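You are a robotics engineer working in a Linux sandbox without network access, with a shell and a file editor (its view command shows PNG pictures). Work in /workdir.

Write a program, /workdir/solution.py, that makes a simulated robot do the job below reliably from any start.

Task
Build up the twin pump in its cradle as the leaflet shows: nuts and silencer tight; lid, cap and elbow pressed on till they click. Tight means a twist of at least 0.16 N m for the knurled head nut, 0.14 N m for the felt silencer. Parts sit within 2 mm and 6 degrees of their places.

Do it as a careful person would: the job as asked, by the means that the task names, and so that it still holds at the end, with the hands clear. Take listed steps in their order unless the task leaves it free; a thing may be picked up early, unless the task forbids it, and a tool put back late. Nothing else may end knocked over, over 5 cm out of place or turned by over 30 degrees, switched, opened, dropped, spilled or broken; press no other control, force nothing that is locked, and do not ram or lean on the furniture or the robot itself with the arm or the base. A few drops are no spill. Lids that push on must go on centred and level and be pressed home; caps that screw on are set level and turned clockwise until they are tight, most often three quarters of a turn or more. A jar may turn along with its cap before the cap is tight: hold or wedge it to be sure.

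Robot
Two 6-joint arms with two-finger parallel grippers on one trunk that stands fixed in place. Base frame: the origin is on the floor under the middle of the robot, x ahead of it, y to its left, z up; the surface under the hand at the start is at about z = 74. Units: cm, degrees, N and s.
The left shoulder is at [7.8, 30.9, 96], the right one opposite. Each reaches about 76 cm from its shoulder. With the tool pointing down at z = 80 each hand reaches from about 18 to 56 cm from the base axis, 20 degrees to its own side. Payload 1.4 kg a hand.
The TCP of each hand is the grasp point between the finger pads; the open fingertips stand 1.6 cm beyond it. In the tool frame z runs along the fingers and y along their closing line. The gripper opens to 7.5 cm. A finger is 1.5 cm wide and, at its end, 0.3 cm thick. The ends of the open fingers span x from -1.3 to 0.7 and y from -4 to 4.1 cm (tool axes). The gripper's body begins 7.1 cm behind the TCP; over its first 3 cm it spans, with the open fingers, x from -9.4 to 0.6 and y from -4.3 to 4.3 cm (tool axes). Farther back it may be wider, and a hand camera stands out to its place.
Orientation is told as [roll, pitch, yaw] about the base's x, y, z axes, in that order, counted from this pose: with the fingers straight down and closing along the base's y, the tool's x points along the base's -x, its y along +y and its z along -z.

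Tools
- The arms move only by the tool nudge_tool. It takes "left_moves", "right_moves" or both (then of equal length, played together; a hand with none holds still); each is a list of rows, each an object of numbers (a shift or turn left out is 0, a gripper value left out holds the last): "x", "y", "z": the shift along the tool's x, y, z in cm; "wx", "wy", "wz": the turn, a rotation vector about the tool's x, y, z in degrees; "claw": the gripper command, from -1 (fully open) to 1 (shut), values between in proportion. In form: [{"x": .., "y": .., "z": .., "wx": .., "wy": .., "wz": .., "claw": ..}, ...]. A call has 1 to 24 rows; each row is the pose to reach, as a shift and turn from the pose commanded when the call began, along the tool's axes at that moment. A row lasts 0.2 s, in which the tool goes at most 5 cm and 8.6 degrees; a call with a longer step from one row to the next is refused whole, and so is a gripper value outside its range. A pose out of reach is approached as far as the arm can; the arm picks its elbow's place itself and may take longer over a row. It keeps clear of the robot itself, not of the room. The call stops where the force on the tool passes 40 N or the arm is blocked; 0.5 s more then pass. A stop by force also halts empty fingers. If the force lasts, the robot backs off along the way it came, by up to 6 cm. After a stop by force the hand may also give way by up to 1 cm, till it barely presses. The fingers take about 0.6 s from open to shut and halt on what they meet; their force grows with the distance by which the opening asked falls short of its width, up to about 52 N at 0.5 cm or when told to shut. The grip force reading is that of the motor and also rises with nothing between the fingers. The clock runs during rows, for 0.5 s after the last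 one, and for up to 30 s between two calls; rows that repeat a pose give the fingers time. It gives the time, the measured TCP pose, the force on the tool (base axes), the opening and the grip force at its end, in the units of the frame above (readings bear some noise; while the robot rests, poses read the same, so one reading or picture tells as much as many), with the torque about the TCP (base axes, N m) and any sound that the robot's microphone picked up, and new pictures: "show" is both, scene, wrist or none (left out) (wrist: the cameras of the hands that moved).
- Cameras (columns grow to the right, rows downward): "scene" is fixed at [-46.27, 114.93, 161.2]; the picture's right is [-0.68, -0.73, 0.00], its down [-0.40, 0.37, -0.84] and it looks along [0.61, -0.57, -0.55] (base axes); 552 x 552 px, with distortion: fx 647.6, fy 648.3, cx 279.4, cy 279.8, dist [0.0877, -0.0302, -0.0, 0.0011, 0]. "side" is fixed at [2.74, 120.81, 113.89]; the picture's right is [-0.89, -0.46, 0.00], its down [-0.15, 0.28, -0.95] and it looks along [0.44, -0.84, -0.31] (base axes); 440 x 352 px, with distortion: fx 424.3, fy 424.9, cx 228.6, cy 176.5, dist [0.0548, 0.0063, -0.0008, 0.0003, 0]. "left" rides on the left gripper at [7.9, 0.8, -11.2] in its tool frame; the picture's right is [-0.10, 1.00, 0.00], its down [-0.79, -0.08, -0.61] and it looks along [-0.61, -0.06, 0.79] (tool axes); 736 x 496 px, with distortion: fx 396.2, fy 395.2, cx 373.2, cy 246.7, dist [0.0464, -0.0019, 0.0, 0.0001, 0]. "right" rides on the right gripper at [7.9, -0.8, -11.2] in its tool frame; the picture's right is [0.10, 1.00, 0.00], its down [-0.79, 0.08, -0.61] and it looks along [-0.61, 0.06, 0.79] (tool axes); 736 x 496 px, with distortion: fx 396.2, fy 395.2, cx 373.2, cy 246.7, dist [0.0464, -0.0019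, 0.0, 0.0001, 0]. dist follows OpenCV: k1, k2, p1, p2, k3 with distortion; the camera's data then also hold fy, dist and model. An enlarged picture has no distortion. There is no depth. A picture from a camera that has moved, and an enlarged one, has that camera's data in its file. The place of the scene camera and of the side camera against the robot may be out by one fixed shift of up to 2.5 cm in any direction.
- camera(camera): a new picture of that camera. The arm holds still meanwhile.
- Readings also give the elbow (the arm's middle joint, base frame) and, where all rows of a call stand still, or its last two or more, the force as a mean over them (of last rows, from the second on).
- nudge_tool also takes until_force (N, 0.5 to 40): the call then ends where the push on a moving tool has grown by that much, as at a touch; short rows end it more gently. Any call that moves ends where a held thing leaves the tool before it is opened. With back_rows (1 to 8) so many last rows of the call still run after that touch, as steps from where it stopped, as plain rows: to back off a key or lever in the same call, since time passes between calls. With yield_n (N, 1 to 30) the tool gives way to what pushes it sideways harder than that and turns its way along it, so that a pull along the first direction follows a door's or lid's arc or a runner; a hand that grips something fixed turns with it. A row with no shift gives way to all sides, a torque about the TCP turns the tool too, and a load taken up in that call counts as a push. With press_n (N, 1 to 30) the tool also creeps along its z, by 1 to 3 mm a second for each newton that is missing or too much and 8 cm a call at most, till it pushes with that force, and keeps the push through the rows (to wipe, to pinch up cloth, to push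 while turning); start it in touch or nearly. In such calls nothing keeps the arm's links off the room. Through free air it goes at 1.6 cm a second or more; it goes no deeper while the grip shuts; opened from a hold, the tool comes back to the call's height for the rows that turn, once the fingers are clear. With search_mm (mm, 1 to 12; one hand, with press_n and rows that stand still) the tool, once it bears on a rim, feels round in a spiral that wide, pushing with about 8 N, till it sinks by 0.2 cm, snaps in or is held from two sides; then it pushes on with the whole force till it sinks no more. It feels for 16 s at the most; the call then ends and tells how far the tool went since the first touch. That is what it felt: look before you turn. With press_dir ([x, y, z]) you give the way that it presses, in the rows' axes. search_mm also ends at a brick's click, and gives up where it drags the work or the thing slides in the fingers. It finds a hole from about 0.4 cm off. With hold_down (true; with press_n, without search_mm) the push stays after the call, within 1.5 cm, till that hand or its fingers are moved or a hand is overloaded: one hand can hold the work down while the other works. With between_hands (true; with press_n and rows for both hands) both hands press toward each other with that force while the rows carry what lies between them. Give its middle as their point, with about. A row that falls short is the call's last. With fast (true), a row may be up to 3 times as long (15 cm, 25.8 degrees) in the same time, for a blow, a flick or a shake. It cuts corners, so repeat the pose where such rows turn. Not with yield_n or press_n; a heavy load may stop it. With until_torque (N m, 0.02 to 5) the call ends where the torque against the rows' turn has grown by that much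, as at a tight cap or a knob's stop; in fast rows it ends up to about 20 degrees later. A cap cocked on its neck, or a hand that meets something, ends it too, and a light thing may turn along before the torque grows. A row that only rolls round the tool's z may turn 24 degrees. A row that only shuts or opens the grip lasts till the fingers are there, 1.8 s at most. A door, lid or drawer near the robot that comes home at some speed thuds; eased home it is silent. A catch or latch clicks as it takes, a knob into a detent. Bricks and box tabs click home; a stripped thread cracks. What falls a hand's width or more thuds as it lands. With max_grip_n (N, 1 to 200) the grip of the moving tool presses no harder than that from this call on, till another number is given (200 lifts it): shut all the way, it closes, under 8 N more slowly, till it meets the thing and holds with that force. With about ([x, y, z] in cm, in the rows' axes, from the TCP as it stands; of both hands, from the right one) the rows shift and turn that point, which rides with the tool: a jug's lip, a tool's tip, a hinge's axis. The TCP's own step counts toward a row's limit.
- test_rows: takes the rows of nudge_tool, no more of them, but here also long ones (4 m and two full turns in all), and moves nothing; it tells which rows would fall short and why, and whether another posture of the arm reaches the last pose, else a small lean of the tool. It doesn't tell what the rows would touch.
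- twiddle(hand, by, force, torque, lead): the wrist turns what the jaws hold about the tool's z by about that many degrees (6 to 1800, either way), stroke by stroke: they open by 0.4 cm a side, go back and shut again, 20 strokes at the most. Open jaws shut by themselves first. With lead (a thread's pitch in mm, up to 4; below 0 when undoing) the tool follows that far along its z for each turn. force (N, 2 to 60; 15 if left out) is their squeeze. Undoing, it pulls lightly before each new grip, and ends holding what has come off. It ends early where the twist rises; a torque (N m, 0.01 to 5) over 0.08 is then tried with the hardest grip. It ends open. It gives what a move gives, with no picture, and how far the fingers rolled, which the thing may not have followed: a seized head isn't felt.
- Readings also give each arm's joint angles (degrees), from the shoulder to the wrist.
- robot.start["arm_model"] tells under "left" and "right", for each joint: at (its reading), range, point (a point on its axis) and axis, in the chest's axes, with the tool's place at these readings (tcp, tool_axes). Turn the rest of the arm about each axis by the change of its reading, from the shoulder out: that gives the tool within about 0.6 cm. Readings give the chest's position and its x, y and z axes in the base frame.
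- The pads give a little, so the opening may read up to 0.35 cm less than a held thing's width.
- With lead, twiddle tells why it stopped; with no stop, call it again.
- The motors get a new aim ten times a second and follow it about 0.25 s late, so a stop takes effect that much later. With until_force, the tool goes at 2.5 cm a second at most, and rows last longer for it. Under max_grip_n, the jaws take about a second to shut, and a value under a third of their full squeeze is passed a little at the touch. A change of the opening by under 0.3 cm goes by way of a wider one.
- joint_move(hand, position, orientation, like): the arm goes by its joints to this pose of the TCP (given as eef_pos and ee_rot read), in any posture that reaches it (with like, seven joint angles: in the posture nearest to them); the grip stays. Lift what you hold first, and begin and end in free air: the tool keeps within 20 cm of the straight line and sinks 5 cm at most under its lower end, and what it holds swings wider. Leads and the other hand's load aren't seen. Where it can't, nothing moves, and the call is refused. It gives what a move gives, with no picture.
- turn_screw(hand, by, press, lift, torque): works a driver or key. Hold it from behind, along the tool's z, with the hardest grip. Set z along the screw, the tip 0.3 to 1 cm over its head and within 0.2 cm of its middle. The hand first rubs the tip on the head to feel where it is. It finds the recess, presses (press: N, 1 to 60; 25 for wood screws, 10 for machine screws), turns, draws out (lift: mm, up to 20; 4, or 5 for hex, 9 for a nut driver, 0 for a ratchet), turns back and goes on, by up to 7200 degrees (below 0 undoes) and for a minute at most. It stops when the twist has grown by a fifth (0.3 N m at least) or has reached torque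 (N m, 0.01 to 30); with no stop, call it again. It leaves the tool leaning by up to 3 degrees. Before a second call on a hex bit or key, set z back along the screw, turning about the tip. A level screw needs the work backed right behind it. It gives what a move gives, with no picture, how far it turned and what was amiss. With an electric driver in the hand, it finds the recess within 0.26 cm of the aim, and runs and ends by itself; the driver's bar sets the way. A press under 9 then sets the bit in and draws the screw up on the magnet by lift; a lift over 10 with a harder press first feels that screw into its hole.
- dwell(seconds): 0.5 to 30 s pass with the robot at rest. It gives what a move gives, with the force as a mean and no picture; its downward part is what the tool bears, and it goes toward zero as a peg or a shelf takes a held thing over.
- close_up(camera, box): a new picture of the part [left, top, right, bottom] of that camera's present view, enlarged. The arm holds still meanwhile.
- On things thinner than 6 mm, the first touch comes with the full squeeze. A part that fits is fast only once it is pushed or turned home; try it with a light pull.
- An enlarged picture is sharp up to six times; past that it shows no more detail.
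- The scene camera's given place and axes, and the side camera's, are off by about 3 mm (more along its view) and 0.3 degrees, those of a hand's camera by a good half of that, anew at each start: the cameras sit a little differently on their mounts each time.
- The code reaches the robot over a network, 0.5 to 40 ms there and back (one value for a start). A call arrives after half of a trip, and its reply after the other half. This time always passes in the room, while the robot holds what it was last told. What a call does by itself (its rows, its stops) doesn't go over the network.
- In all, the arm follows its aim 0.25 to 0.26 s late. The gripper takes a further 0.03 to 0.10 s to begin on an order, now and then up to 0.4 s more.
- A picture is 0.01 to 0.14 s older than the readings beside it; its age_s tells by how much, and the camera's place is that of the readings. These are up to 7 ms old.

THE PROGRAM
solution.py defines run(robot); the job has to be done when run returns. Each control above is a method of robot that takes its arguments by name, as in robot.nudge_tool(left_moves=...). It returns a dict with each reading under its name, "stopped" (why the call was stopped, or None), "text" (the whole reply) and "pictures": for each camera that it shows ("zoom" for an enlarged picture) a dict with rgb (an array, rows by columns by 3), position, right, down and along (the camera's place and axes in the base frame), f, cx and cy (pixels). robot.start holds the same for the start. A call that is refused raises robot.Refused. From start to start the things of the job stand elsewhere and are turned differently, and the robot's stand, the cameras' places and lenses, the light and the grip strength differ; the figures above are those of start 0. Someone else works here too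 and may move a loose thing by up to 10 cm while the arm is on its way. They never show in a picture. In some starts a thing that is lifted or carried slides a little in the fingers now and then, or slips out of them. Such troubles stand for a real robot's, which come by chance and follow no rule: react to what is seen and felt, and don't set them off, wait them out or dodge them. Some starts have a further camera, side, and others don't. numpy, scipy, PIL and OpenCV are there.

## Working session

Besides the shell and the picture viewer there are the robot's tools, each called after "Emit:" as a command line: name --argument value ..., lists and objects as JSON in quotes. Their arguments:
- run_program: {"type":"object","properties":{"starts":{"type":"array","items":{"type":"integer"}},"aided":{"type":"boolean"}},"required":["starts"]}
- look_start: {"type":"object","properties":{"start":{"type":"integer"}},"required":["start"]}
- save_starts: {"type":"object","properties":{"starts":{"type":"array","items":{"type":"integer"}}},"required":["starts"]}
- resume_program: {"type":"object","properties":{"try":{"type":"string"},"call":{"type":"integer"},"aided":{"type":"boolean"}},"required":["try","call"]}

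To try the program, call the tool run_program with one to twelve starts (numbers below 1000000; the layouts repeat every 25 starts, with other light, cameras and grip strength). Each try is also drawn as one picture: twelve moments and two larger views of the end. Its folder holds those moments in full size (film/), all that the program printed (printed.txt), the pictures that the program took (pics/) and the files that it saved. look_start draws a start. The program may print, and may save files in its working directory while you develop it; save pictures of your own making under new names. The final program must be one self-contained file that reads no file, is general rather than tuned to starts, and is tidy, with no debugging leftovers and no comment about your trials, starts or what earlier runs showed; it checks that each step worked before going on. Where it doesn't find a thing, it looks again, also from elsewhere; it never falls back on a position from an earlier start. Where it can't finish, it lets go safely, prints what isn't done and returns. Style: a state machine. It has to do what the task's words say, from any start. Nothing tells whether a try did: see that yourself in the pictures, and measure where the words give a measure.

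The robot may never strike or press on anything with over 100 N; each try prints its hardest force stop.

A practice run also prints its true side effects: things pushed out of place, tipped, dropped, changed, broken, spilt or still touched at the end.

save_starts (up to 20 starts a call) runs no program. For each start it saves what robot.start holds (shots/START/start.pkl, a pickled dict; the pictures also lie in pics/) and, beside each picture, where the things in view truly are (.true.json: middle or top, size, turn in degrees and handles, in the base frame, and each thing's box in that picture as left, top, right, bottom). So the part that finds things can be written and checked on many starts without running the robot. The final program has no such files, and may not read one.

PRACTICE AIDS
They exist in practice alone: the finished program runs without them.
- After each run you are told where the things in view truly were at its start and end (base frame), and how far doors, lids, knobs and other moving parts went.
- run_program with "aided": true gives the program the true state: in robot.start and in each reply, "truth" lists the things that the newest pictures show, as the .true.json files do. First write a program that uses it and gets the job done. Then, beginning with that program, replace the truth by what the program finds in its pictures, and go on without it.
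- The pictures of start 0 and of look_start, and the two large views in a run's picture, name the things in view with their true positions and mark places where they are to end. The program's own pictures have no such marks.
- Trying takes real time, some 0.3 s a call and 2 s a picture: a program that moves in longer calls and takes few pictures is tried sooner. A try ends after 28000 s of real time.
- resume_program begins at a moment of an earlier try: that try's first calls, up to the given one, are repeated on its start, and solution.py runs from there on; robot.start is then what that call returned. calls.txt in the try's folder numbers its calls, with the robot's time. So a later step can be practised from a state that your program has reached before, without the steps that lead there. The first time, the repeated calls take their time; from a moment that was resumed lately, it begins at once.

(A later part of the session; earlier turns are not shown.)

```bash
cd /workdir && cat src/e_route.py src/f_bench.py
```

```text
# ---------------------------------------------------------------- room to move

class Space:
    """The room that an arm has among obstacles, with a given opening and load."""

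    ROOMY, HIGH = 1.7, 7.8

    def __init__(self, arm, obstacles, width, load=None):
        self.arm, self.obstacles = arm, obstacles
        self.centres, self.radii = hand_balls(arm.side, width)
        self.low = self.centres[:, 2] > -0.5
        if load is not None:
            self.centres = np.r_[self.centres, load]
            self.radii = np.r_[self.radii, np.zeros(len(load))]
            self.low = np.r_[self.low, np.ones(len(load), bool)]

    def gaps(self, joints, enough=ROOMY, graze=0.0):
        """The narrowest gap at each posture. Fingertips and load may come `graze` nearer to the table."""
        return np.minimum(*self.room(joints, enough, graze))

    def room(self, joints, enough=ROOMY, graze=0.0):
        """For each posture, the gap to the obstacles and the height over the table."""
        tools = self.arm.true(joints)
        centres = self.centres @ tools[:, :3, :3].transpose(0, 2, 1) + tools[:, None, :3, 3]
        places, axes, _ = self.arm.chain.forward(joints)
        motor = -self.arm.chain.sign * axes[:, 4]
        links = [places[:, 2] + share * (places[:, 3] - places[:, 2]) for share in (0.3, 0.5, 0.7, 0.85, 1.0)]
        links += [places[:, 3:5].mean(1), places[:, 4] + 3.5 * motor, places[:, 4] + 6.5 * motor]
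        centres = np.concatenate([centres, np.stack(links, 1)], 1)
        radii = np.r_[self.radii, np.full(len(links), 4.6)]
        above = centres[..., 2] - radii - TABLE + graze * np.r_[self.low, np.zeros(len(links))]
        return self.obstacles.gaps(centres, radii, enough).min(1), above.min(1)

    def route(self, start, goal):
        """Readings along a clear way between two postures, or None."""
        ends = np.array([start, goal])
        end_gaps, end_heights = self.room(ends)
        end_places = self.arm.chain.tool(ends)[:, :3, 3]

        def leg(a, b):
            count = int(np.abs((b - a) * [1.0, 1.0, 0.8, 0.5, 0.4, 0.3]).max() / 1.2) + 1
            return a + np.outer(np.arange(1, count + 1) / count, b - a)

        def clear(joints):
            away = np.linalg.norm(self.arm.chain.tool(joints)[:, None, :3, 3] - end_places, axis=2)
            gaps, heights = self.room(joints)
            roomy = gaps >= np.minimum((end_gaps - 0.15 + 0.15 * away).min(1), self.ROOMY - 0.2)
            high = heights >= np.minimum((end_heights - 0.5 + 0.25 * away).min(1), self.HIGH)
            return roomy & high & (self.arm.slack(joints) > min(self.arm.slack(ends).min() - 0.1, 0))

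        if clear(leg(start, goal)).all():
            return leg(start, goal)
        random = np.random.default_rng(0)
        for count, wander in ((60, 1.0), (150, 1.6)):
            nodes = start + np.outer(random.uniform(-0.5, 1.5, count).clip(0, 1), goal - start)
            change = random.normal(size=(count, 6)) * [4, 0, 9, 6, 4, 8] * wander
            change[:, 1] = -random.uniform(2, 32 * wander, count)
            change[:, 3] -= change[:, 1] * random.uniform(0.3, 1, count) + change[:, 2]
            nodes = nodes + change
            raised = np.array([shifted(tool, UP * rise) for tool in self.arm.true(ends) for rise in (2, 4, 7, 11, 16)])
            nodes = np.r_[self.arm.joints_for(raised), nodes]
            nodes = nodes[self.arm.slack(nodes) > 3]
            nodes = np.r_[ends, nodes[clear(nodes)]]
            lengths = np.linalg.norm((nodes[:, None] - nodes) * [1.0, 1.0, 0.8, 0.5, 0.4, 0.3], axis=2) + 4
            lengths[0, 1] = lengths[1, 0] = np.inf
            checked = set()
            for _ in range(4 * count):
                total, before = dijkstra(np.where(np.isfinite(lengths), lengths, 0), indices=1, return_predecessors=True)
                if not np.isfinite(total[0]):
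                    break
                stops = [0]
                while stops[-1] != 1:
                    stops.append(before[stops[-1]])
                for a, b in zip(stops, stops[1:]):
                    if (a, b) not in checked and not clear(leg(nodes[a], nodes[b])).all():
                        lengths[a, b] = lengths[b, a] = np.inf
                        break
                    checked.add((a, b))
                else:
                    return np.concatenate([leg(nodes[a], nodes[b]) for a, b in zip(stops, stops[1:])])
        return None



# ---------------------------------------------------------------- what stands on the table

def upright_poses(places, yaws, z):
    """Level poses at each of the places with each of the yaws."""
    poses = np.array([pose([0, 0, z], yaw=yaw) for yaw in yaws])[None].repeat(len(places), 0)
    poses[..., :2, 3] = np.asarray(places)[:, None, :2]
    return poses.reshape(-1, 4, 4)


class Bench:
    """What is known of the table: the pump with its fitted parts, the loose parts and the furniture."""

    NEAR_EDGE = 16.5
    BARE_PUMP = pump_shape()
    TRUNK = Shape().prism(outline(24.5, 87, 0, (4.2, 0)), 79.3, 86.2)

    def __init__(self, gauge):
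        self.gauge = gauge
        self.loose, self.fitted, self.fixtures = [], [], []
        self.leaflets = self.votes = None

    # -- the pump and the furniture

    def find_pump(self, view, camera):
        """Looks for the cradle anywhere on the table. Returns the fit of the pump, or None."""
        poses = inverse(camera) @ upright_poses(np.mgrid[25:70, -60:60].reshape(2, -1).T, [0], BED)
        match, shown = CRADLE_PAINT.match(view, poses)
        best = np.argmax(match * (shown > 0.6))
        fit = Fit(view, self.BARE_PUMP, poses[best], spread([1.5, 1.5, 1.0], [1.0, 1.0, 3.0])).run()
        return fit if match[best] > 0.55 and fit.score > 0.55 else None

    def place_pump(self, where):
        self.gauge.place_pump(pose([*where[:2, 3], BED], yaw=yaw_of(where)))
        places = np.mgrid[16:32:1.0, -48:49:1.5].reshape(2, -1).T + where[:2, 3]
        self.leaflets = upright_poses(places, range(-12, 13, 3), TABLE)
        self.votes = np.zeros(len(self.leaflets))

    def note_leaflet(self, view, camera, cover):
        """Adds up, for each place where the leaflet may stand, how well its rim fits this picture."""
        hidden = self.mask(view, camera, Shape().add(cover, camera), 25.0)
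        inward = unit(np.clip(LEAFLET_RIM, [0.6, -20, 2], [14.3, 20, 26]) - LEAFLET_RIM)
        poses = inverse(camera) @ self.leaflets
        for points, gain, loss in ((LEAFLET_RIM + 0.9 * inward, 1, 1), (LEAFLET_RIM - 1.1 * inward, -1, 0)):
            seen = points @ poses[:, :3, :3].transpose(0, 2, 1) + poses[:, None, :3, 3]
            pixels = view.project(seen)
            cells = pixels.clip(0, view.size - 1).astype(int)
            shown = view.holds(pixels) & (seen[..., 2] > 5) & ~hidden[cells[..., 1], cells[..., 0]]
            paper = view.colour("paper", pixels)
            self.votes += (shown * (gain * paper - loss * (1 - paper))).sum(1)

    def furniture(self):
        """The robot's trunk, the wall, the rails at the table's ends and the leaflet."""
        shape = Shape().add(self.TRUNK)
        if self.leaflets is None:
            return shape
        x, y = self.gauge.pump[:2, 3]
        shape.prism(outline(4, 300, 0, (x + 49, y)), TABLE, 200)
        for end in (y - 66, y + 67):
            shape.prism(outline(80, 6, 0, (x + 12, end)), TABLE, TABLE + 5)
            shape.prism(outline(10, 8, 0, (x + 45, end)), TABLE, 200)
        likely = self.leaflets[self.votes >= self.votes.max() - 3]
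        corners = LEAFLET.solids[0].corners
        return shape.solid(np.concatenate([carry(where, corners) for where in likely[::len(likely) // 40 + 1]]))

    def assembly(self, without=None):
        """The pump with the parts fitted so far, in its own frame."""
        shape = Shape().add(self.BARE_PUMP)
        for part in self.fitted:
            if part is not without:
                shape.add(part.kind.shape, part.pose)
        return shape

    def obstacles(self, without=None):
        shape = self.furniture()
        if self.leaflets is None:
            return shape.prism(outline(70, 200, 0, (55, 0)), TABLE, TABLE + 19)
        shape.add(self.assembly(without), self.gauge.pump, edges=False)
        for fixture, where in self.fixtures:
            shape.add(fixture, where, edges=False)
        for part in self.loose:
            if part is not without:
                shape.add(part.kind.shape, part.pose, edges=False)
        return shape

    def blinds(self):
        """What may hide loose parts."""
        return self.furniture().add(self.assembly(), self.gauge.pump, edges=False)

    def floor(self, spacing):
        """A grid over the table top that is within reach, and which of its points are free of furniture."""
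        x, y = self.gauge.pump[:2, 3]
        grid = np.stack(np.meshgrid(np.arange(self.NEAR_EDGE + 1, x + 42, spacing), np.arange(y - 60, y + 61, spacing),
                                    [TABLE], indexing="ij"), -1)[:, :, 0]
        reach = np.hypot(grid[..., 0] - 6, np.abs(grid[..., 1]) - 30)
        return grid, (reach < 79) & (np.abs(carry(inverse(self.gauge.pump), grid)[..., :2]) > [6.5, 11.3]).any(-1)

    # -- loose parts

    @staticmethod
    def mask(view, camera, blinds, depth=None):
        """The pixels at which something stands before the table."""
        columns, rows = np.meshgrid(*(np.arange(0, count, 4) + 1.5 for count in view.size))
        rays = view.rays(np.c_[columns.ravel(), rows.ravel()]) @ camera[:3, :3].T
        if depth is None:
            depth = ((camera[2, 3] - TABLE - 0.1) / np.maximum(-rays[:, 2], 0.2))[:, None]
        hidden = blinds.hides(camera[:3, 3], camera[:3, 3] + rays * depth, 0.12).reshape(columns.shape)
        return cv2.dilate(hidden.astype(np.uint8), np.ones((2, 2))).repeat(4, 0).repeat(4, 1) > 0

    @staticmethod
    def well_seen(lens, camera, points, far=55.0):
        """Which of these points lie in the picture, near enough and steeply enough below the camera."""
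        seen = carry(inverse(camera), points)
        distance = np.linalg.norm(seen, axis=-1)
        steep = camera[2, 3] - points[..., 2] > np.minimum(0.012 * distance, 0.55) * distance
        return (seen[..., 2] > 4) & lens.holds(lens.project(seen)) & (distance < far) & steep

    def candidates(self, view, camera, hidden, kind, rest):
        """Poses at which the colours of this kind show, the best first."""
        spacing = 0.3 if kind.radius < 3 else 0.45
        grid, free = self.floor(spacing)
        colour, probes, _ = kind.paint.groups[0]
        tops = grid + UP * (rest + probes[0, :, 2].mean())
        free &= self.well_seen(view, camera, tops)
        pixels = view.project(carry(inverse(camera), tops[free]))
        cells = pixels.astype(int)
        coloured = np.zeros(free.shape, np.uint8)
        coloured[free] = (view.colour(colour, pixels) > 0.5) & ~hidden[cells[:, 1], cells[:, 0]]
        away = cv2.distanceTransform(1 - coloured, cv2.DIST_L2, 3) * spacing
        hollow = kind in (SLEEVE, GASKET)
        poses = upright_poses(grid[free & (away < (2.6 if hollow else 0.5))], range(0, kind.period or 1, 15), TABLE + rest)
        match, shown = kind.paint.match(view, inverse(camera) @ poses, hidden)
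        match *= (shown > 0.65) * (0.9 + 0.1 * shown)
        order = np.argsort(-match)[:(match > 0.72).sum()]
        return poses[order]

    def scan(self, view, camera, cover, kinds):
        """Brings the list of loose parts up to date with a picture, looking for parts of these kinds."""
        hidden = self.mask(view, camera, self.blinds().add(cover, camera))
        eye, found, explained = camera[:3, 3], [], Shape()
        for part in self.loose:
            if part.kind not in kinds:
                explained.add(part.body(), part.pose, edges=False)
        for kind, rest in [(kind, rest) for kind in KINDS if kind in kinds for rest in kind.rests]:
            poses = self.candidates(view, camera, hidden, kind, rest)
            for _ in range(6):
                rays = poses[:, :3, 3] + UP * kind.height - eye
                poses = poses[~explained.hides(eye, eye + rays * (TABLE - eye[2]) / rays[:, 2:], 0.2)]
                if not len(poses):
                    break
                for part in self.identify(view, camera, cover, hidden, Part(kind, poses[0], rest)):
                    found.append(part)
                    explained.add(part.body(), part.pose, edges=False)
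                poses = poses[np.linalg.norm(poses[:, :2, 3] - poses[0, :2, 3], axis=1) > 0.6 * kind.radius + 0.6]
        for part in list(self.loose):
            if part not in found and self.should_show(view, camera, hidden, part):
                self.loose.remove(part)
        ranked = sorted(dict.fromkeys(found + self.loose), key=lambda part: -part.rank)
        self.loose = []
        for part in ranked:
            if all(norm((part.place - other.place)[:2]) > 0.55 * max(part.kind.radius, other.kind.radius) + 0.7
                   for other in self.loose):
                self.loose.append(part)

    def identify(self, view, camera, cover, hidden, part):
        """The part that truly lies near this supposed one, in a list; the list is empty if there is none."""
        kind, distance = part.kind, norm(part.place - camera[:3, 3])
        worth = 1 / (1 + (distance / 70) ** 2)
        for known in self.loose:
            turned = abs(wrap(yaw_of(known.pose) - yaw_of(part.pose), kind.period)) if kind.period else 0
            if known.kind is kind and norm(known.place - part.place) < 1.0 and turned < 15 and known.rank > 0.8 * worth:
                return [known]
        doubt = spread([0.35, 0.35, 0.12], [0.5, 0.5, 8 if kind.period else 0.1])
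        fit = Fit(view, kind.shape, inverse(camera) @ part.pose, doubt, cover).run(1, 400)
        match = kind.paint.match(view, fit.pose[None], hidden)[0][0]
        part.pose, part.rank = camera @ fit.pose, fit.score * match * worth
        return [part] if fit.score > 0.62 and match > 0.75 else []

    def should_show(self, view, camera, hidden, part):
        """Tells whether nothing keeps this part from showing in the picture, and yet its colours don't."""
        corners = carry(part.pose, part.kind.hull)
        others = Shape()
        for other in self.loose:
            if other is not part:
                others.add(other.kind.shape, other.pose, edges=False)
        if not self.well_seen(view, camera, corners, 45).all() or others.hides(camera[:3, 3], corners, 0.5).any():
            return False
        near = upright_poses(part.place[:2] + np.mgrid[-1:1.1:0.25, -1:1.1:0.25].reshape(2, -1).T,
                             [yaw_of(part.pose)], part.place[2])
        match, shown = part.kind.paint.match(view, inverse(camera) @ near, hidden)
        return shown.min() > 0.95 and match.max() < 0.6

    def note_fixtures(self):
        """The pipe's holder and the gaskets' stands stay where these parts were first seen."""
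        for part in self.loose:
            if part.fixture:
                self.fixtures = [(shape, where) for shape, where in self.fixtures if norm((where[:3, 3] - part.place)[:2]) > 4]
                self.fixtures.append((part.fixture, shifted(part.level, -part.rest * UP)))
```

```bash
cd /workdir && cat src/g_hand.py
```

```text
# ---------------------------------------------------------------- looking and handling

class Trouble(Exception):
    """A step did not go as planned."""


def withdrawn(tools, straight, rise):
    """Tool poses lifted by `rise`: straight up for the first stretch, then also back along the fingers."""
    back = UP - tools[..., :3, 2]
    lifted = np.array(tools)
    lifted[..., :3, 3] += min(rise, straight) * UP + max(rise - straight, 0) * back / back[..., 2:]
    return lifted


class Hand(Arm):
    """An arm at work on the bench."""

    CLEAR = 8.5
    RAKE_WIDTH, RAKE_PUSH = 0.8, 3.0
    RAKES = np.array([leaning(sway, tilt) @ turn([0, 0, roll]) for sway in (-45, -15, 0, 15, 45)
                      for tilt in (-20, 0, 15, 30, 40, 45, 50, 55, 60, 65, 70) for roll in (-90, -65, -40, 0, 40, 65, 90)])

    def __init__(self, robot, side, bench):
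        super().__init__(robot, side, bench.gauge)
        self.bench, self.other = bench, None
        self.lens = View(robot.start["pictures"][side])
        self.part = self.grasp = self.hold = None
        self.random = np.random.default_rng(0)

    # -- getting about

    def bulk(self):
        """The room that this arm takes up."""
        centres = np.r_[carry(self.tool, hand_balls(self.side, self.width)[0]), self.chain.forward(self.joints)[0][2:]]
        shape = Shape().solid((centres[:, None] + 4.5 * np.r_[np.eye(3), -np.eye(3)]).reshape(-1, 3))
        return shape.prism(circle(7, self.chain.foot[:2], 8), 86, 125)

    def obstacles(self, without=None):
        return self.bench.obstacles(without).add(self.other.bulk())

    def travel(self, joints, width=None):
        """Goes to a posture by a clear way."""
        load = carry(self.hold, self.part.kind.bulk) if self.part else None
        path = Space(self, self.obstacles(), max(self.width, width or 0), load).route(self.joints, joints)
        if path is None:
            raise Trouble("no clear way")
        if not self.follow(path, 3.0 if self.part else 4.0, width):
            raise Trouble("the arm was stopped on its way")
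        if self.astray:
            self.regain()

    def slide(self, goal, pace=1.5, **options):
        if not self.glide(goal, pace, **options):
            raise Trouble("the hand met something")

    def park(self):
        sign = self.chain.sign
        joints = self.joints_for(pose([22, -52 * sign, 102], leaning(-50 * sign, 5)))
        if np.abs(joints - self.joints).max() > 8:
            self.travel(joints)

    def rate(self, tools, width, obstacles, straight, rise, need=0.3):
        """The cost of working at each of these poses and of leaving it upward; infinite if that can't be done."""
        costs, space = np.zeros(len(tools)), Space(self, obstacles, width)
        heights = np.linspace(0, rise, int(rise / 2.2) + 2)
        postures = [self.joints_for(withdrawn(tools, straight, height)) for height in heights]
        slack = np.min([self.slack(joints) for joints in postures], 0)
        costs += np.where(slack > 2, 0.1 * np.maximum(12 - slack, 0) + 0.003 * np.abs(postures[0][:, 5]), np.inf)
        narrowest = np.full(len(tools), 1.2)
        for joints in postures:
            alive = np.flatnonzero(np.isfinite(costs) & (narrowest > need))
            if len(alive):
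                narrowest[alive] = np.minimum(narrowest[alive], space.gaps(joints[alive], 1.2, graze=2.0))
        return np.where(narrowest > need, costs + 2 * (1.2 - narrowest), np.inf)

    def pick_costs(self, kind, grasp, poses, obstacles):
        """For each pose of a part, the cost of the best way to reach it with this grasp, and that way."""
        ways = poses[:, None] @ kind.alike(np.eye(4))
        costs = self.rate(grasp.tool(ways.reshape(-1, 4, 4)), grasp.wide, obstacles, 1.5, self.CLEAR).reshape(len(poses), -1)
        return costs.min(1), ways[np.arange(len(poses)), costs.argmin(1)]

    def hook(self, part, shift, obstacles):
        """The best way to set the fingertips behind an edge of a part to rake it along, and its cost."""
        kind, ahead = part.kind, unit(shift)
        rotations = turn([0, 0, heading(part.place - self.chain.foot)]) @ self.RAKES
        corners, fingers = tip_corners(rotations, self.RAKE_WIDTH), rotations[:, :, 2]
        lows = np.exp((corners[..., 2].min(1, keepdims=True) - corners[..., 2]) / 0.15)
        tips = (corners * lows[..., None]).sum(1) / lows.sum(1, keepdims=True)
        tilts = np.degrees(np.arccos(-fingers[:, 2]))
        slopes = 90 - tilts - 9 * np.abs(rotations[:, 2, 1])
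        costs = 0.02 * tilts + 0.15 * np.maximum(35 - slopes, 0) + 0.003 * (1 + unit(fingers * [1, 1, 0]) @ ahead) * tilts ** 2
        behind = kind.extent(-ahead @ part.level[:3, :3]) + 0.55 + ((corners - tips[:, None]) @ ahead).max(1)
        dips = np.minimum(0.55 * np.tan(np.radians(slopes.clip(5, 60))), kind.rim - 0.1)
        places = [part.level[:3, 3] - behind[:, None] * ahead + (kind.rim - dips[:, None]) * UP - tips]
        totals = [costs]
        for hole in kind.holes:
            places.append(carry(part.level, hole) - 0.15 * ahead - 0.3 * UP - tips)
            tipping = max(carry(pose(yaw=yaw_of(part.pose)), hole) @ ahead + kind.rim - kind.extent(ahead @ part.level[:3, :3]), 0)
            totals.append(np.where(lows.sum(1) < 1.1, costs + 1.5 + tipping, np.inf))
        tools = np.tile(np.eye(4), (len(places) * len(rotations), 1, 1))
        tools[:, :3, :3], tools[:, :3, 3] = np.tile(rotations, (len(places), 1, 1)), np.concatenate(places)
        totals = np.concatenate(totals)
        for share, rise in ((0, self.CLEAR), (1, self.CLEAR), (0.5, 1.0)):
            alive = np.flatnonzero(totals < 12)
            if not len(alive):
                return np.inf, None
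            moved = tools[alive]
            moved[:, :3, 3] += share * shift
            totals[alive] += self.rate(moved, self.RAKE_WIDTH, obstacles, 1.5, rise, 0.6) / 3
        best = np.argmin(totals)
        return totals[best], Grasp(inverse(tools[best]) @ part.level, self.RAKE_WIDTH, round(tilts[best % len(tilts)]), 0.0)

    def outlooks(self, count=200):
        """Random postures high over the table."""
        draws = self.random.uniform([20, -80, 90, -10, -115], [62, 80, 112, 55, 115], (8 * count, 5))
        joints = self.joints_for(np.array([
            pose(self.chain.foot * [1, 1, 0] + far * level_dir(swing) + z * UP, leaning(swing, tilt) @ turn([0, 0, roll]))
            for far, swing, z, tilt, roll in draws]))
        joints = joints[self.slack(joints) > 6]
        gaps, heights = Space(self, self.obstacles(), self.OPEN).room(joints, 4.0)
        return joints[(gaps > 3.5) & (heights > 12)][:count]

    def sees(self, joints, points, blinds, far=52.0):
        """For each posture, how steeply the camera sees each point; 0 where it doesn't see it well."""
        cover, values = self.cover(), []
        for camera in self.true(joints) @ self.mount:
            seen = carry(inverse(camera), points)
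            good = Bench.well_seen(self.lens, camera, points, far) & self.lens.holds(self.lens.project(seen), 35)
            good[good] = ~cover.hides(np.zeros(3), seen[good], 0.5) & ~blinds.hides(camera[:3, 3], points[good], 0.8)
            values.append(good * ((camera[2, 3] - points[:, 2]) / np.linalg.norm(seen, axis=1)) ** 2)
        return np.array(values)

    # -- looking

    def cover(self, load=True):
        """What the hand puts before its camera, in the camera's frame."""
        shape = Shape().add(hand_cover(self.width), inverse(self.mount))
        return shape.add(self.part.kind.shape, inverse(self.mount) @ self.hold) if self.part and load else shape

    def zoom(self, points, sharpness=55.0):
        return self.close_up(self.lens, carry(inverse(self.camera), points), sharpness)

    def find_mount(self):
        """Finds how the camera sits on the hand, from the fingers at two openings."""
        doubt = adjoint(self.mount) @ spread(0.12, 0.25) @ adjoint(self.mount).T
        for width in (2.6, self.OPEN):
            self.grip(width, 3)
            fit = Fit(self.picture(), finger_shape(self.side, self.width), inverse(self.mount), doubt).run(2, 500)
            if fit.score > 0.4:
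                self.mount, doubt = inverse(fit.pose), fit.left

    def sight(self, view, shape, where, own, cover, on_pump=False, keep=2, tries=800):
        """Fits a shape that should stand at `where`, give or take `own` and what the gauge leaves open."""
        rows = -adjoint(inverse(where) @ self.tool) @ self.sensitivity(self.links)
        if on_pump:
            rows[:, Gauge.PUMP] = adjoint(inverse(where) @ self.gauge.pump)
        doubt = rows @ self.gauge.doubt @ rows.T + own
        return Fit(view, shape, inverse(self.camera) @ where, doubt, cover).run(keep, tries), rows

    def trust(self, fit, rows):
        self.gauge.learn(rows, fit.doubt, fit.offset, fit.left)

    def see_pump(self, view, extra=None, keep=2, tries=800):
        """Sets the gauge by the pump in this picture. True if the pump showed well enough."""
        cover = self.cover()
        if extra:
            cover.add(extra.kind.shape, inverse(self.camera) @ self.gauge.pump @ extra.pose)
        fit, rows = self.sight(view, self.bench.assembly(), self.gauge.pump, spread(0.01, 0.05), cover, True, keep, tries)
        if fit.score > 0.55 and fit.count > 90:
            self.trust(fit, rows)
            return True
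        return False

    def see_part(self, part, doubt):
        """Measures a loose part anew from close by. True if it is there."""
        kind = part.kind
        view = self.zoom(carry(part.pose, kind.hull * [1 + 2 * doubt / kind.radius, 1 + 2 * doubt / kind.radius, 1]))
        cover = self.cover().add(self.bench.obstacles(part), inverse(self.camera))
        own = spread([doubt, doubt, 0.04], [0.25, 0.25, 8 * doubt if kind.period else 0.1])
        fit, rows = self.sight(view, kind.shape, part.level, own, cover)
        if fit.score < 0.55 or kind.paint.match(view, fit.pose[None], self.bench.mask(
                view, self.camera, self.bench.blinds().add(self.cover(), self.camera)))[0][0] < 0.6:
            return False
        self.trust(fit, rows)
        part.pose, part.rank = self.camera @ fit.pose, fit.score
        return True

    @property
    def holds(self):
        return self.part is not None and abs(self.width - self.grasp.width + 0.15) < 0.45

    def feel_hold(self):
        if not self.holds:
            raise Trouble("the %s is not in the fingers" % self.part.kind.name)

    def see_hold(self, view):
        """Measures how the part lies in the fingers. Raises Trouble if it isn't there."""
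        kind, cover = self.part.kind, self.cover(load=False)
        self.feel_hold()
        lever = adjoint(inverse(self.hold) @ pose([0, 0, 1.0]))
        best = None
        for shift, swing, tries in ((0.1, 1.5, 300), (0.5, 9.0, 1500)):
            doubt = lever @ spread([shift, 0.04, shift], [0.8, swing, 0.8]) @ lever.T
            fit = Fit(view, kind.shape, inverse(self.mount) @ self.hold, doubt, cover).run(2, tries)
            best = fit if best is None or fit.score > best.score + 0.05 else best
            if best.score > 0.75:
                break
        if best.score < 0.45:
            raise Trouble("the %s doesn't show in the fingers" % kind.name)
        self.hold = self.mount @ best.pose

    # -- handling loose parts

    def pick(self, part, grasp):
        """From above a part that has just been measured, takes it and lifts it clear."""
        kind, nip = part.kind, (0, 0, 1.0)
        straight = 1.5 if part.rest else 0.5
        self.slide(withdrawn(grasp.tool(part.pose), straight, min(grasp.depth + 0.8, 4.0)), 2.0)
        if not self.see_part(part, 0.2):
            raise Trouble("the %s is no longer there" % kind.name)
        goal = grasp.tool(part.pose)
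        self.slide(withdrawn(goal, straight, 0.5), 1.0)
        self.settle(shifted(goal, 0.3 * UP), nip, 0.08, 0.2, 1.5, 4)
        self.settle(goal, nip, 0.1, 0.08, 1.5, 3)
        hold = inverse(self.tool) @ part.pose
        self.grip(grasp.width + 0.5)
        self.grip(0.0)
        if abs(self.width - grasp.width + 0.15) > 0.4:
            self.grip(grasp.wide)
            self.leave(straight, self.CLEAR)
            raise Trouble("the fingers missed the %s" % kind.name)
        hold[1, :] = grasp.hold[1, :]
        self.part, self.grasp = part, grasp
        self.hold = pose(hold[:3, 3], Rotation.from_matrix(hold[:3, :3]).as_matrix())
        self.bench.loose.remove(part)
        self.leave(straight, self.CLEAR, 1.5)
        self.feel_hold()

    def leave(self, straight, rise, pace=2.0):
        """Lifts the hand clear."""
        tool = self.tool
        bend = withdrawn(tool, straight, straight)
        path = np.r_[self.line(tool, bend), self.line(bend, withdrawn(tool, straight, rise))]
        self.follow(path[:max(np.argmax(np.r_[self.slack(path), -1] < 0), 1)], pace)

    def let_go(self, straight, rise):
        """Opens the fingers, gently at first, and lifts them off the part."""
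        grasp, self.part = self.grasp, None
        self.grip(grasp.loose, 2)
        self.leave(straight, rise, 1.2)

    def put(self, where):
        """Sets the held part down on the table."""
        part, kind = self.part, self.part.kind
        self.travel(self.joints_for(withdrawn(where @ inverse(self.hold), 1.5, self.CLEAR)))
        self.slide(withdrawn(where @ inverse(self.hold), 1.5, 1.5), 2.0)
        self.see_hold(self.zoom(carry(self.tool @ self.hold, kind.hull)))
        goal = where @ inverse(self.hold)
        self.settle(shifted(goal, 0.6 * UP), self.hold[:3, 3], 0.3, 0.2, 0.8, 4)
        self.touch_down(goal)
        part.pose, part.rest = self.tool @ self.hold, 0.0
        part.pose = part.level
        self.bench.loose.append(part)
        self.grip(self.grasp.loose, 2)
        self.grip(self.grasp.wide)
        self.part = None
        self.leave(1.5, self.CLEAR)

    def drag(self, part, hook, shift):
        """From above a part, sets the fingertips behind one of its edges and rakes it over the table."""
        self.slide(withdrawn(hook.tool(part.pose), 1.5, 2.0), 2.0)
        self.see_part(part, 0.2)
        goal = hook.tool(part.pose)
        self.settle(shifted(goal, 1.2 * UP), self.TIPS, 0.12, 0.3, 2.5, 5)
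        self.touch_down(goal)
        self.bear(-self.RAKE_PUSH * UP, self.TIPS)
        start = self.tool
        self.follow(self.line(start, shifted(start, shift)), 0.8, push=self.RAKE_PUSH)
        part.pose = shifted(part.pose, ((self.tool - start)[:3, 3] - 0.4 * unit(shift)) * [1, 1, 0])
        self.relax()
        self.leave(1.5, self.CLEAR)

    def sink(self, depth, owed):
        """Aims the tool lower by `depth`, and makes up what is `owed` sideways and in turn. Returns how far it sank.

        What the move leaves open is written back to `owed`.
        """
        before, point = self.tool, self.hold[:3, 3] if self.part else (0, 0, 1.5)
        owed[2] = -depth
        change = self.best_change(owed, point, np.array([0.05, 0.05, 0.08, 0.8, 0.8, 0.6]))
        owed -= self.rates(point) @ change
        way, lag = np.sign(change), self.aim - self.joints
        self.send(self.short_rows([self.aim + change + np.where(way * lag < 0.15, self.leads(way) - lag, 0)]))
        return (carry(before, point) - carry(self.tool, point))[2]

    def touch_down(self, goal):
        """Lowers the tool in short steps till it rests on something near this pose."""
        short, owed = 0.0, np.zeros(6)
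        for _ in range(12):
            height = (self.tool - goal)[2, 3]
            depth = np.clip(0.6 * height, 0.15, 0.4)
            short = max(short + depth - self.sink(depth, owed) - 0.03, 0)
            if short > 0.2 and height < 0.6 or short > 0.6 or height < -0.7:
                return

    # -- fitting

    def line_up(self, seat, height):
        """Brings the held part exactly over its seat, by pictures of both."""
        kind = self.part.kind
        for _ in range(4):
            spot = self.gauge.pump @ seat
            self.settle(shifted(spot, height * UP) @ inverse(self.hold), self.hold[:3, 3], 0.05, 0.15, 0.8, 6)
            before = inverse(self.gauge.pump) @ self.tool @ self.hold
            view = self.zoom(np.r_[carry(self.tool @ self.hold, kind.hull), carry(spot, kind.hull)], 42.0)
            self.see_hold(view)
            if not self.see_pump(view):
                self.see_pump(self.picture())
            after = inverse(self.gauge.pump) @ self.tool @ self.hold
            if np.linalg.norm(carry(after, kind.bulk[[0, -1]]) - carry(before, kind.bulk[[0, -1]]), axis=1).max() < 0.2:
                break
        self.settle(shifted(self.gauge.pump @ seat, height * UP) @ inverse(self.hold), self.hold[:3, 3], 0.05, 0.2, 0.8, 5)

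    def over(self, seat):
        """How high the held part is over its seat."""
        return (self.tool @ self.hold - self.gauge.pump @ seat)[2, 3]

    def enter(self, seat, depth, limit):
        """Lowers the held part till it is `depth` over its seat, clicks, or withstands a push of `limit` newtons."""
        clicks, short, force, owed = self.clicks, 0.0, 0.0, np.zeros(6)
        while self.over(seat) > depth and force < limit and self.clicks == clicks:
            height = self.over(seat)
            if short < 0.35:
                down = min(0.25 if height > self.part.kind.lead - 0.4 else 0.6, max(height - max(depth, 0), 0) + 0.2)
                if height > self.part.kind.lead + 0.05:
                    owed = self.miss(self.gauge.pump @ seat @ inverse(self.hold), self.hold[:3, 3])
                short = max(short + down - self.sink(down, owed) - 0.05, 0)
            else:
                force = max(force + 2.0, 5.0)
                self.bear(-force * UP, self.hold[:3, 3])
                if height - self.over(seat) > 0.3 and self.over(seat) > 0.6:
                    self.relax()
                    short = force = 0.0
            self.feel_hold()
        self.relax()

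    def twiddle(self, degrees, lead, torque):
        self.take(self.robot.twiddle(hand=self.side, by=degrees, force=25, torque=torque, lead=lead))
        self.aim, self.astray = self.joints.copy(), True
```

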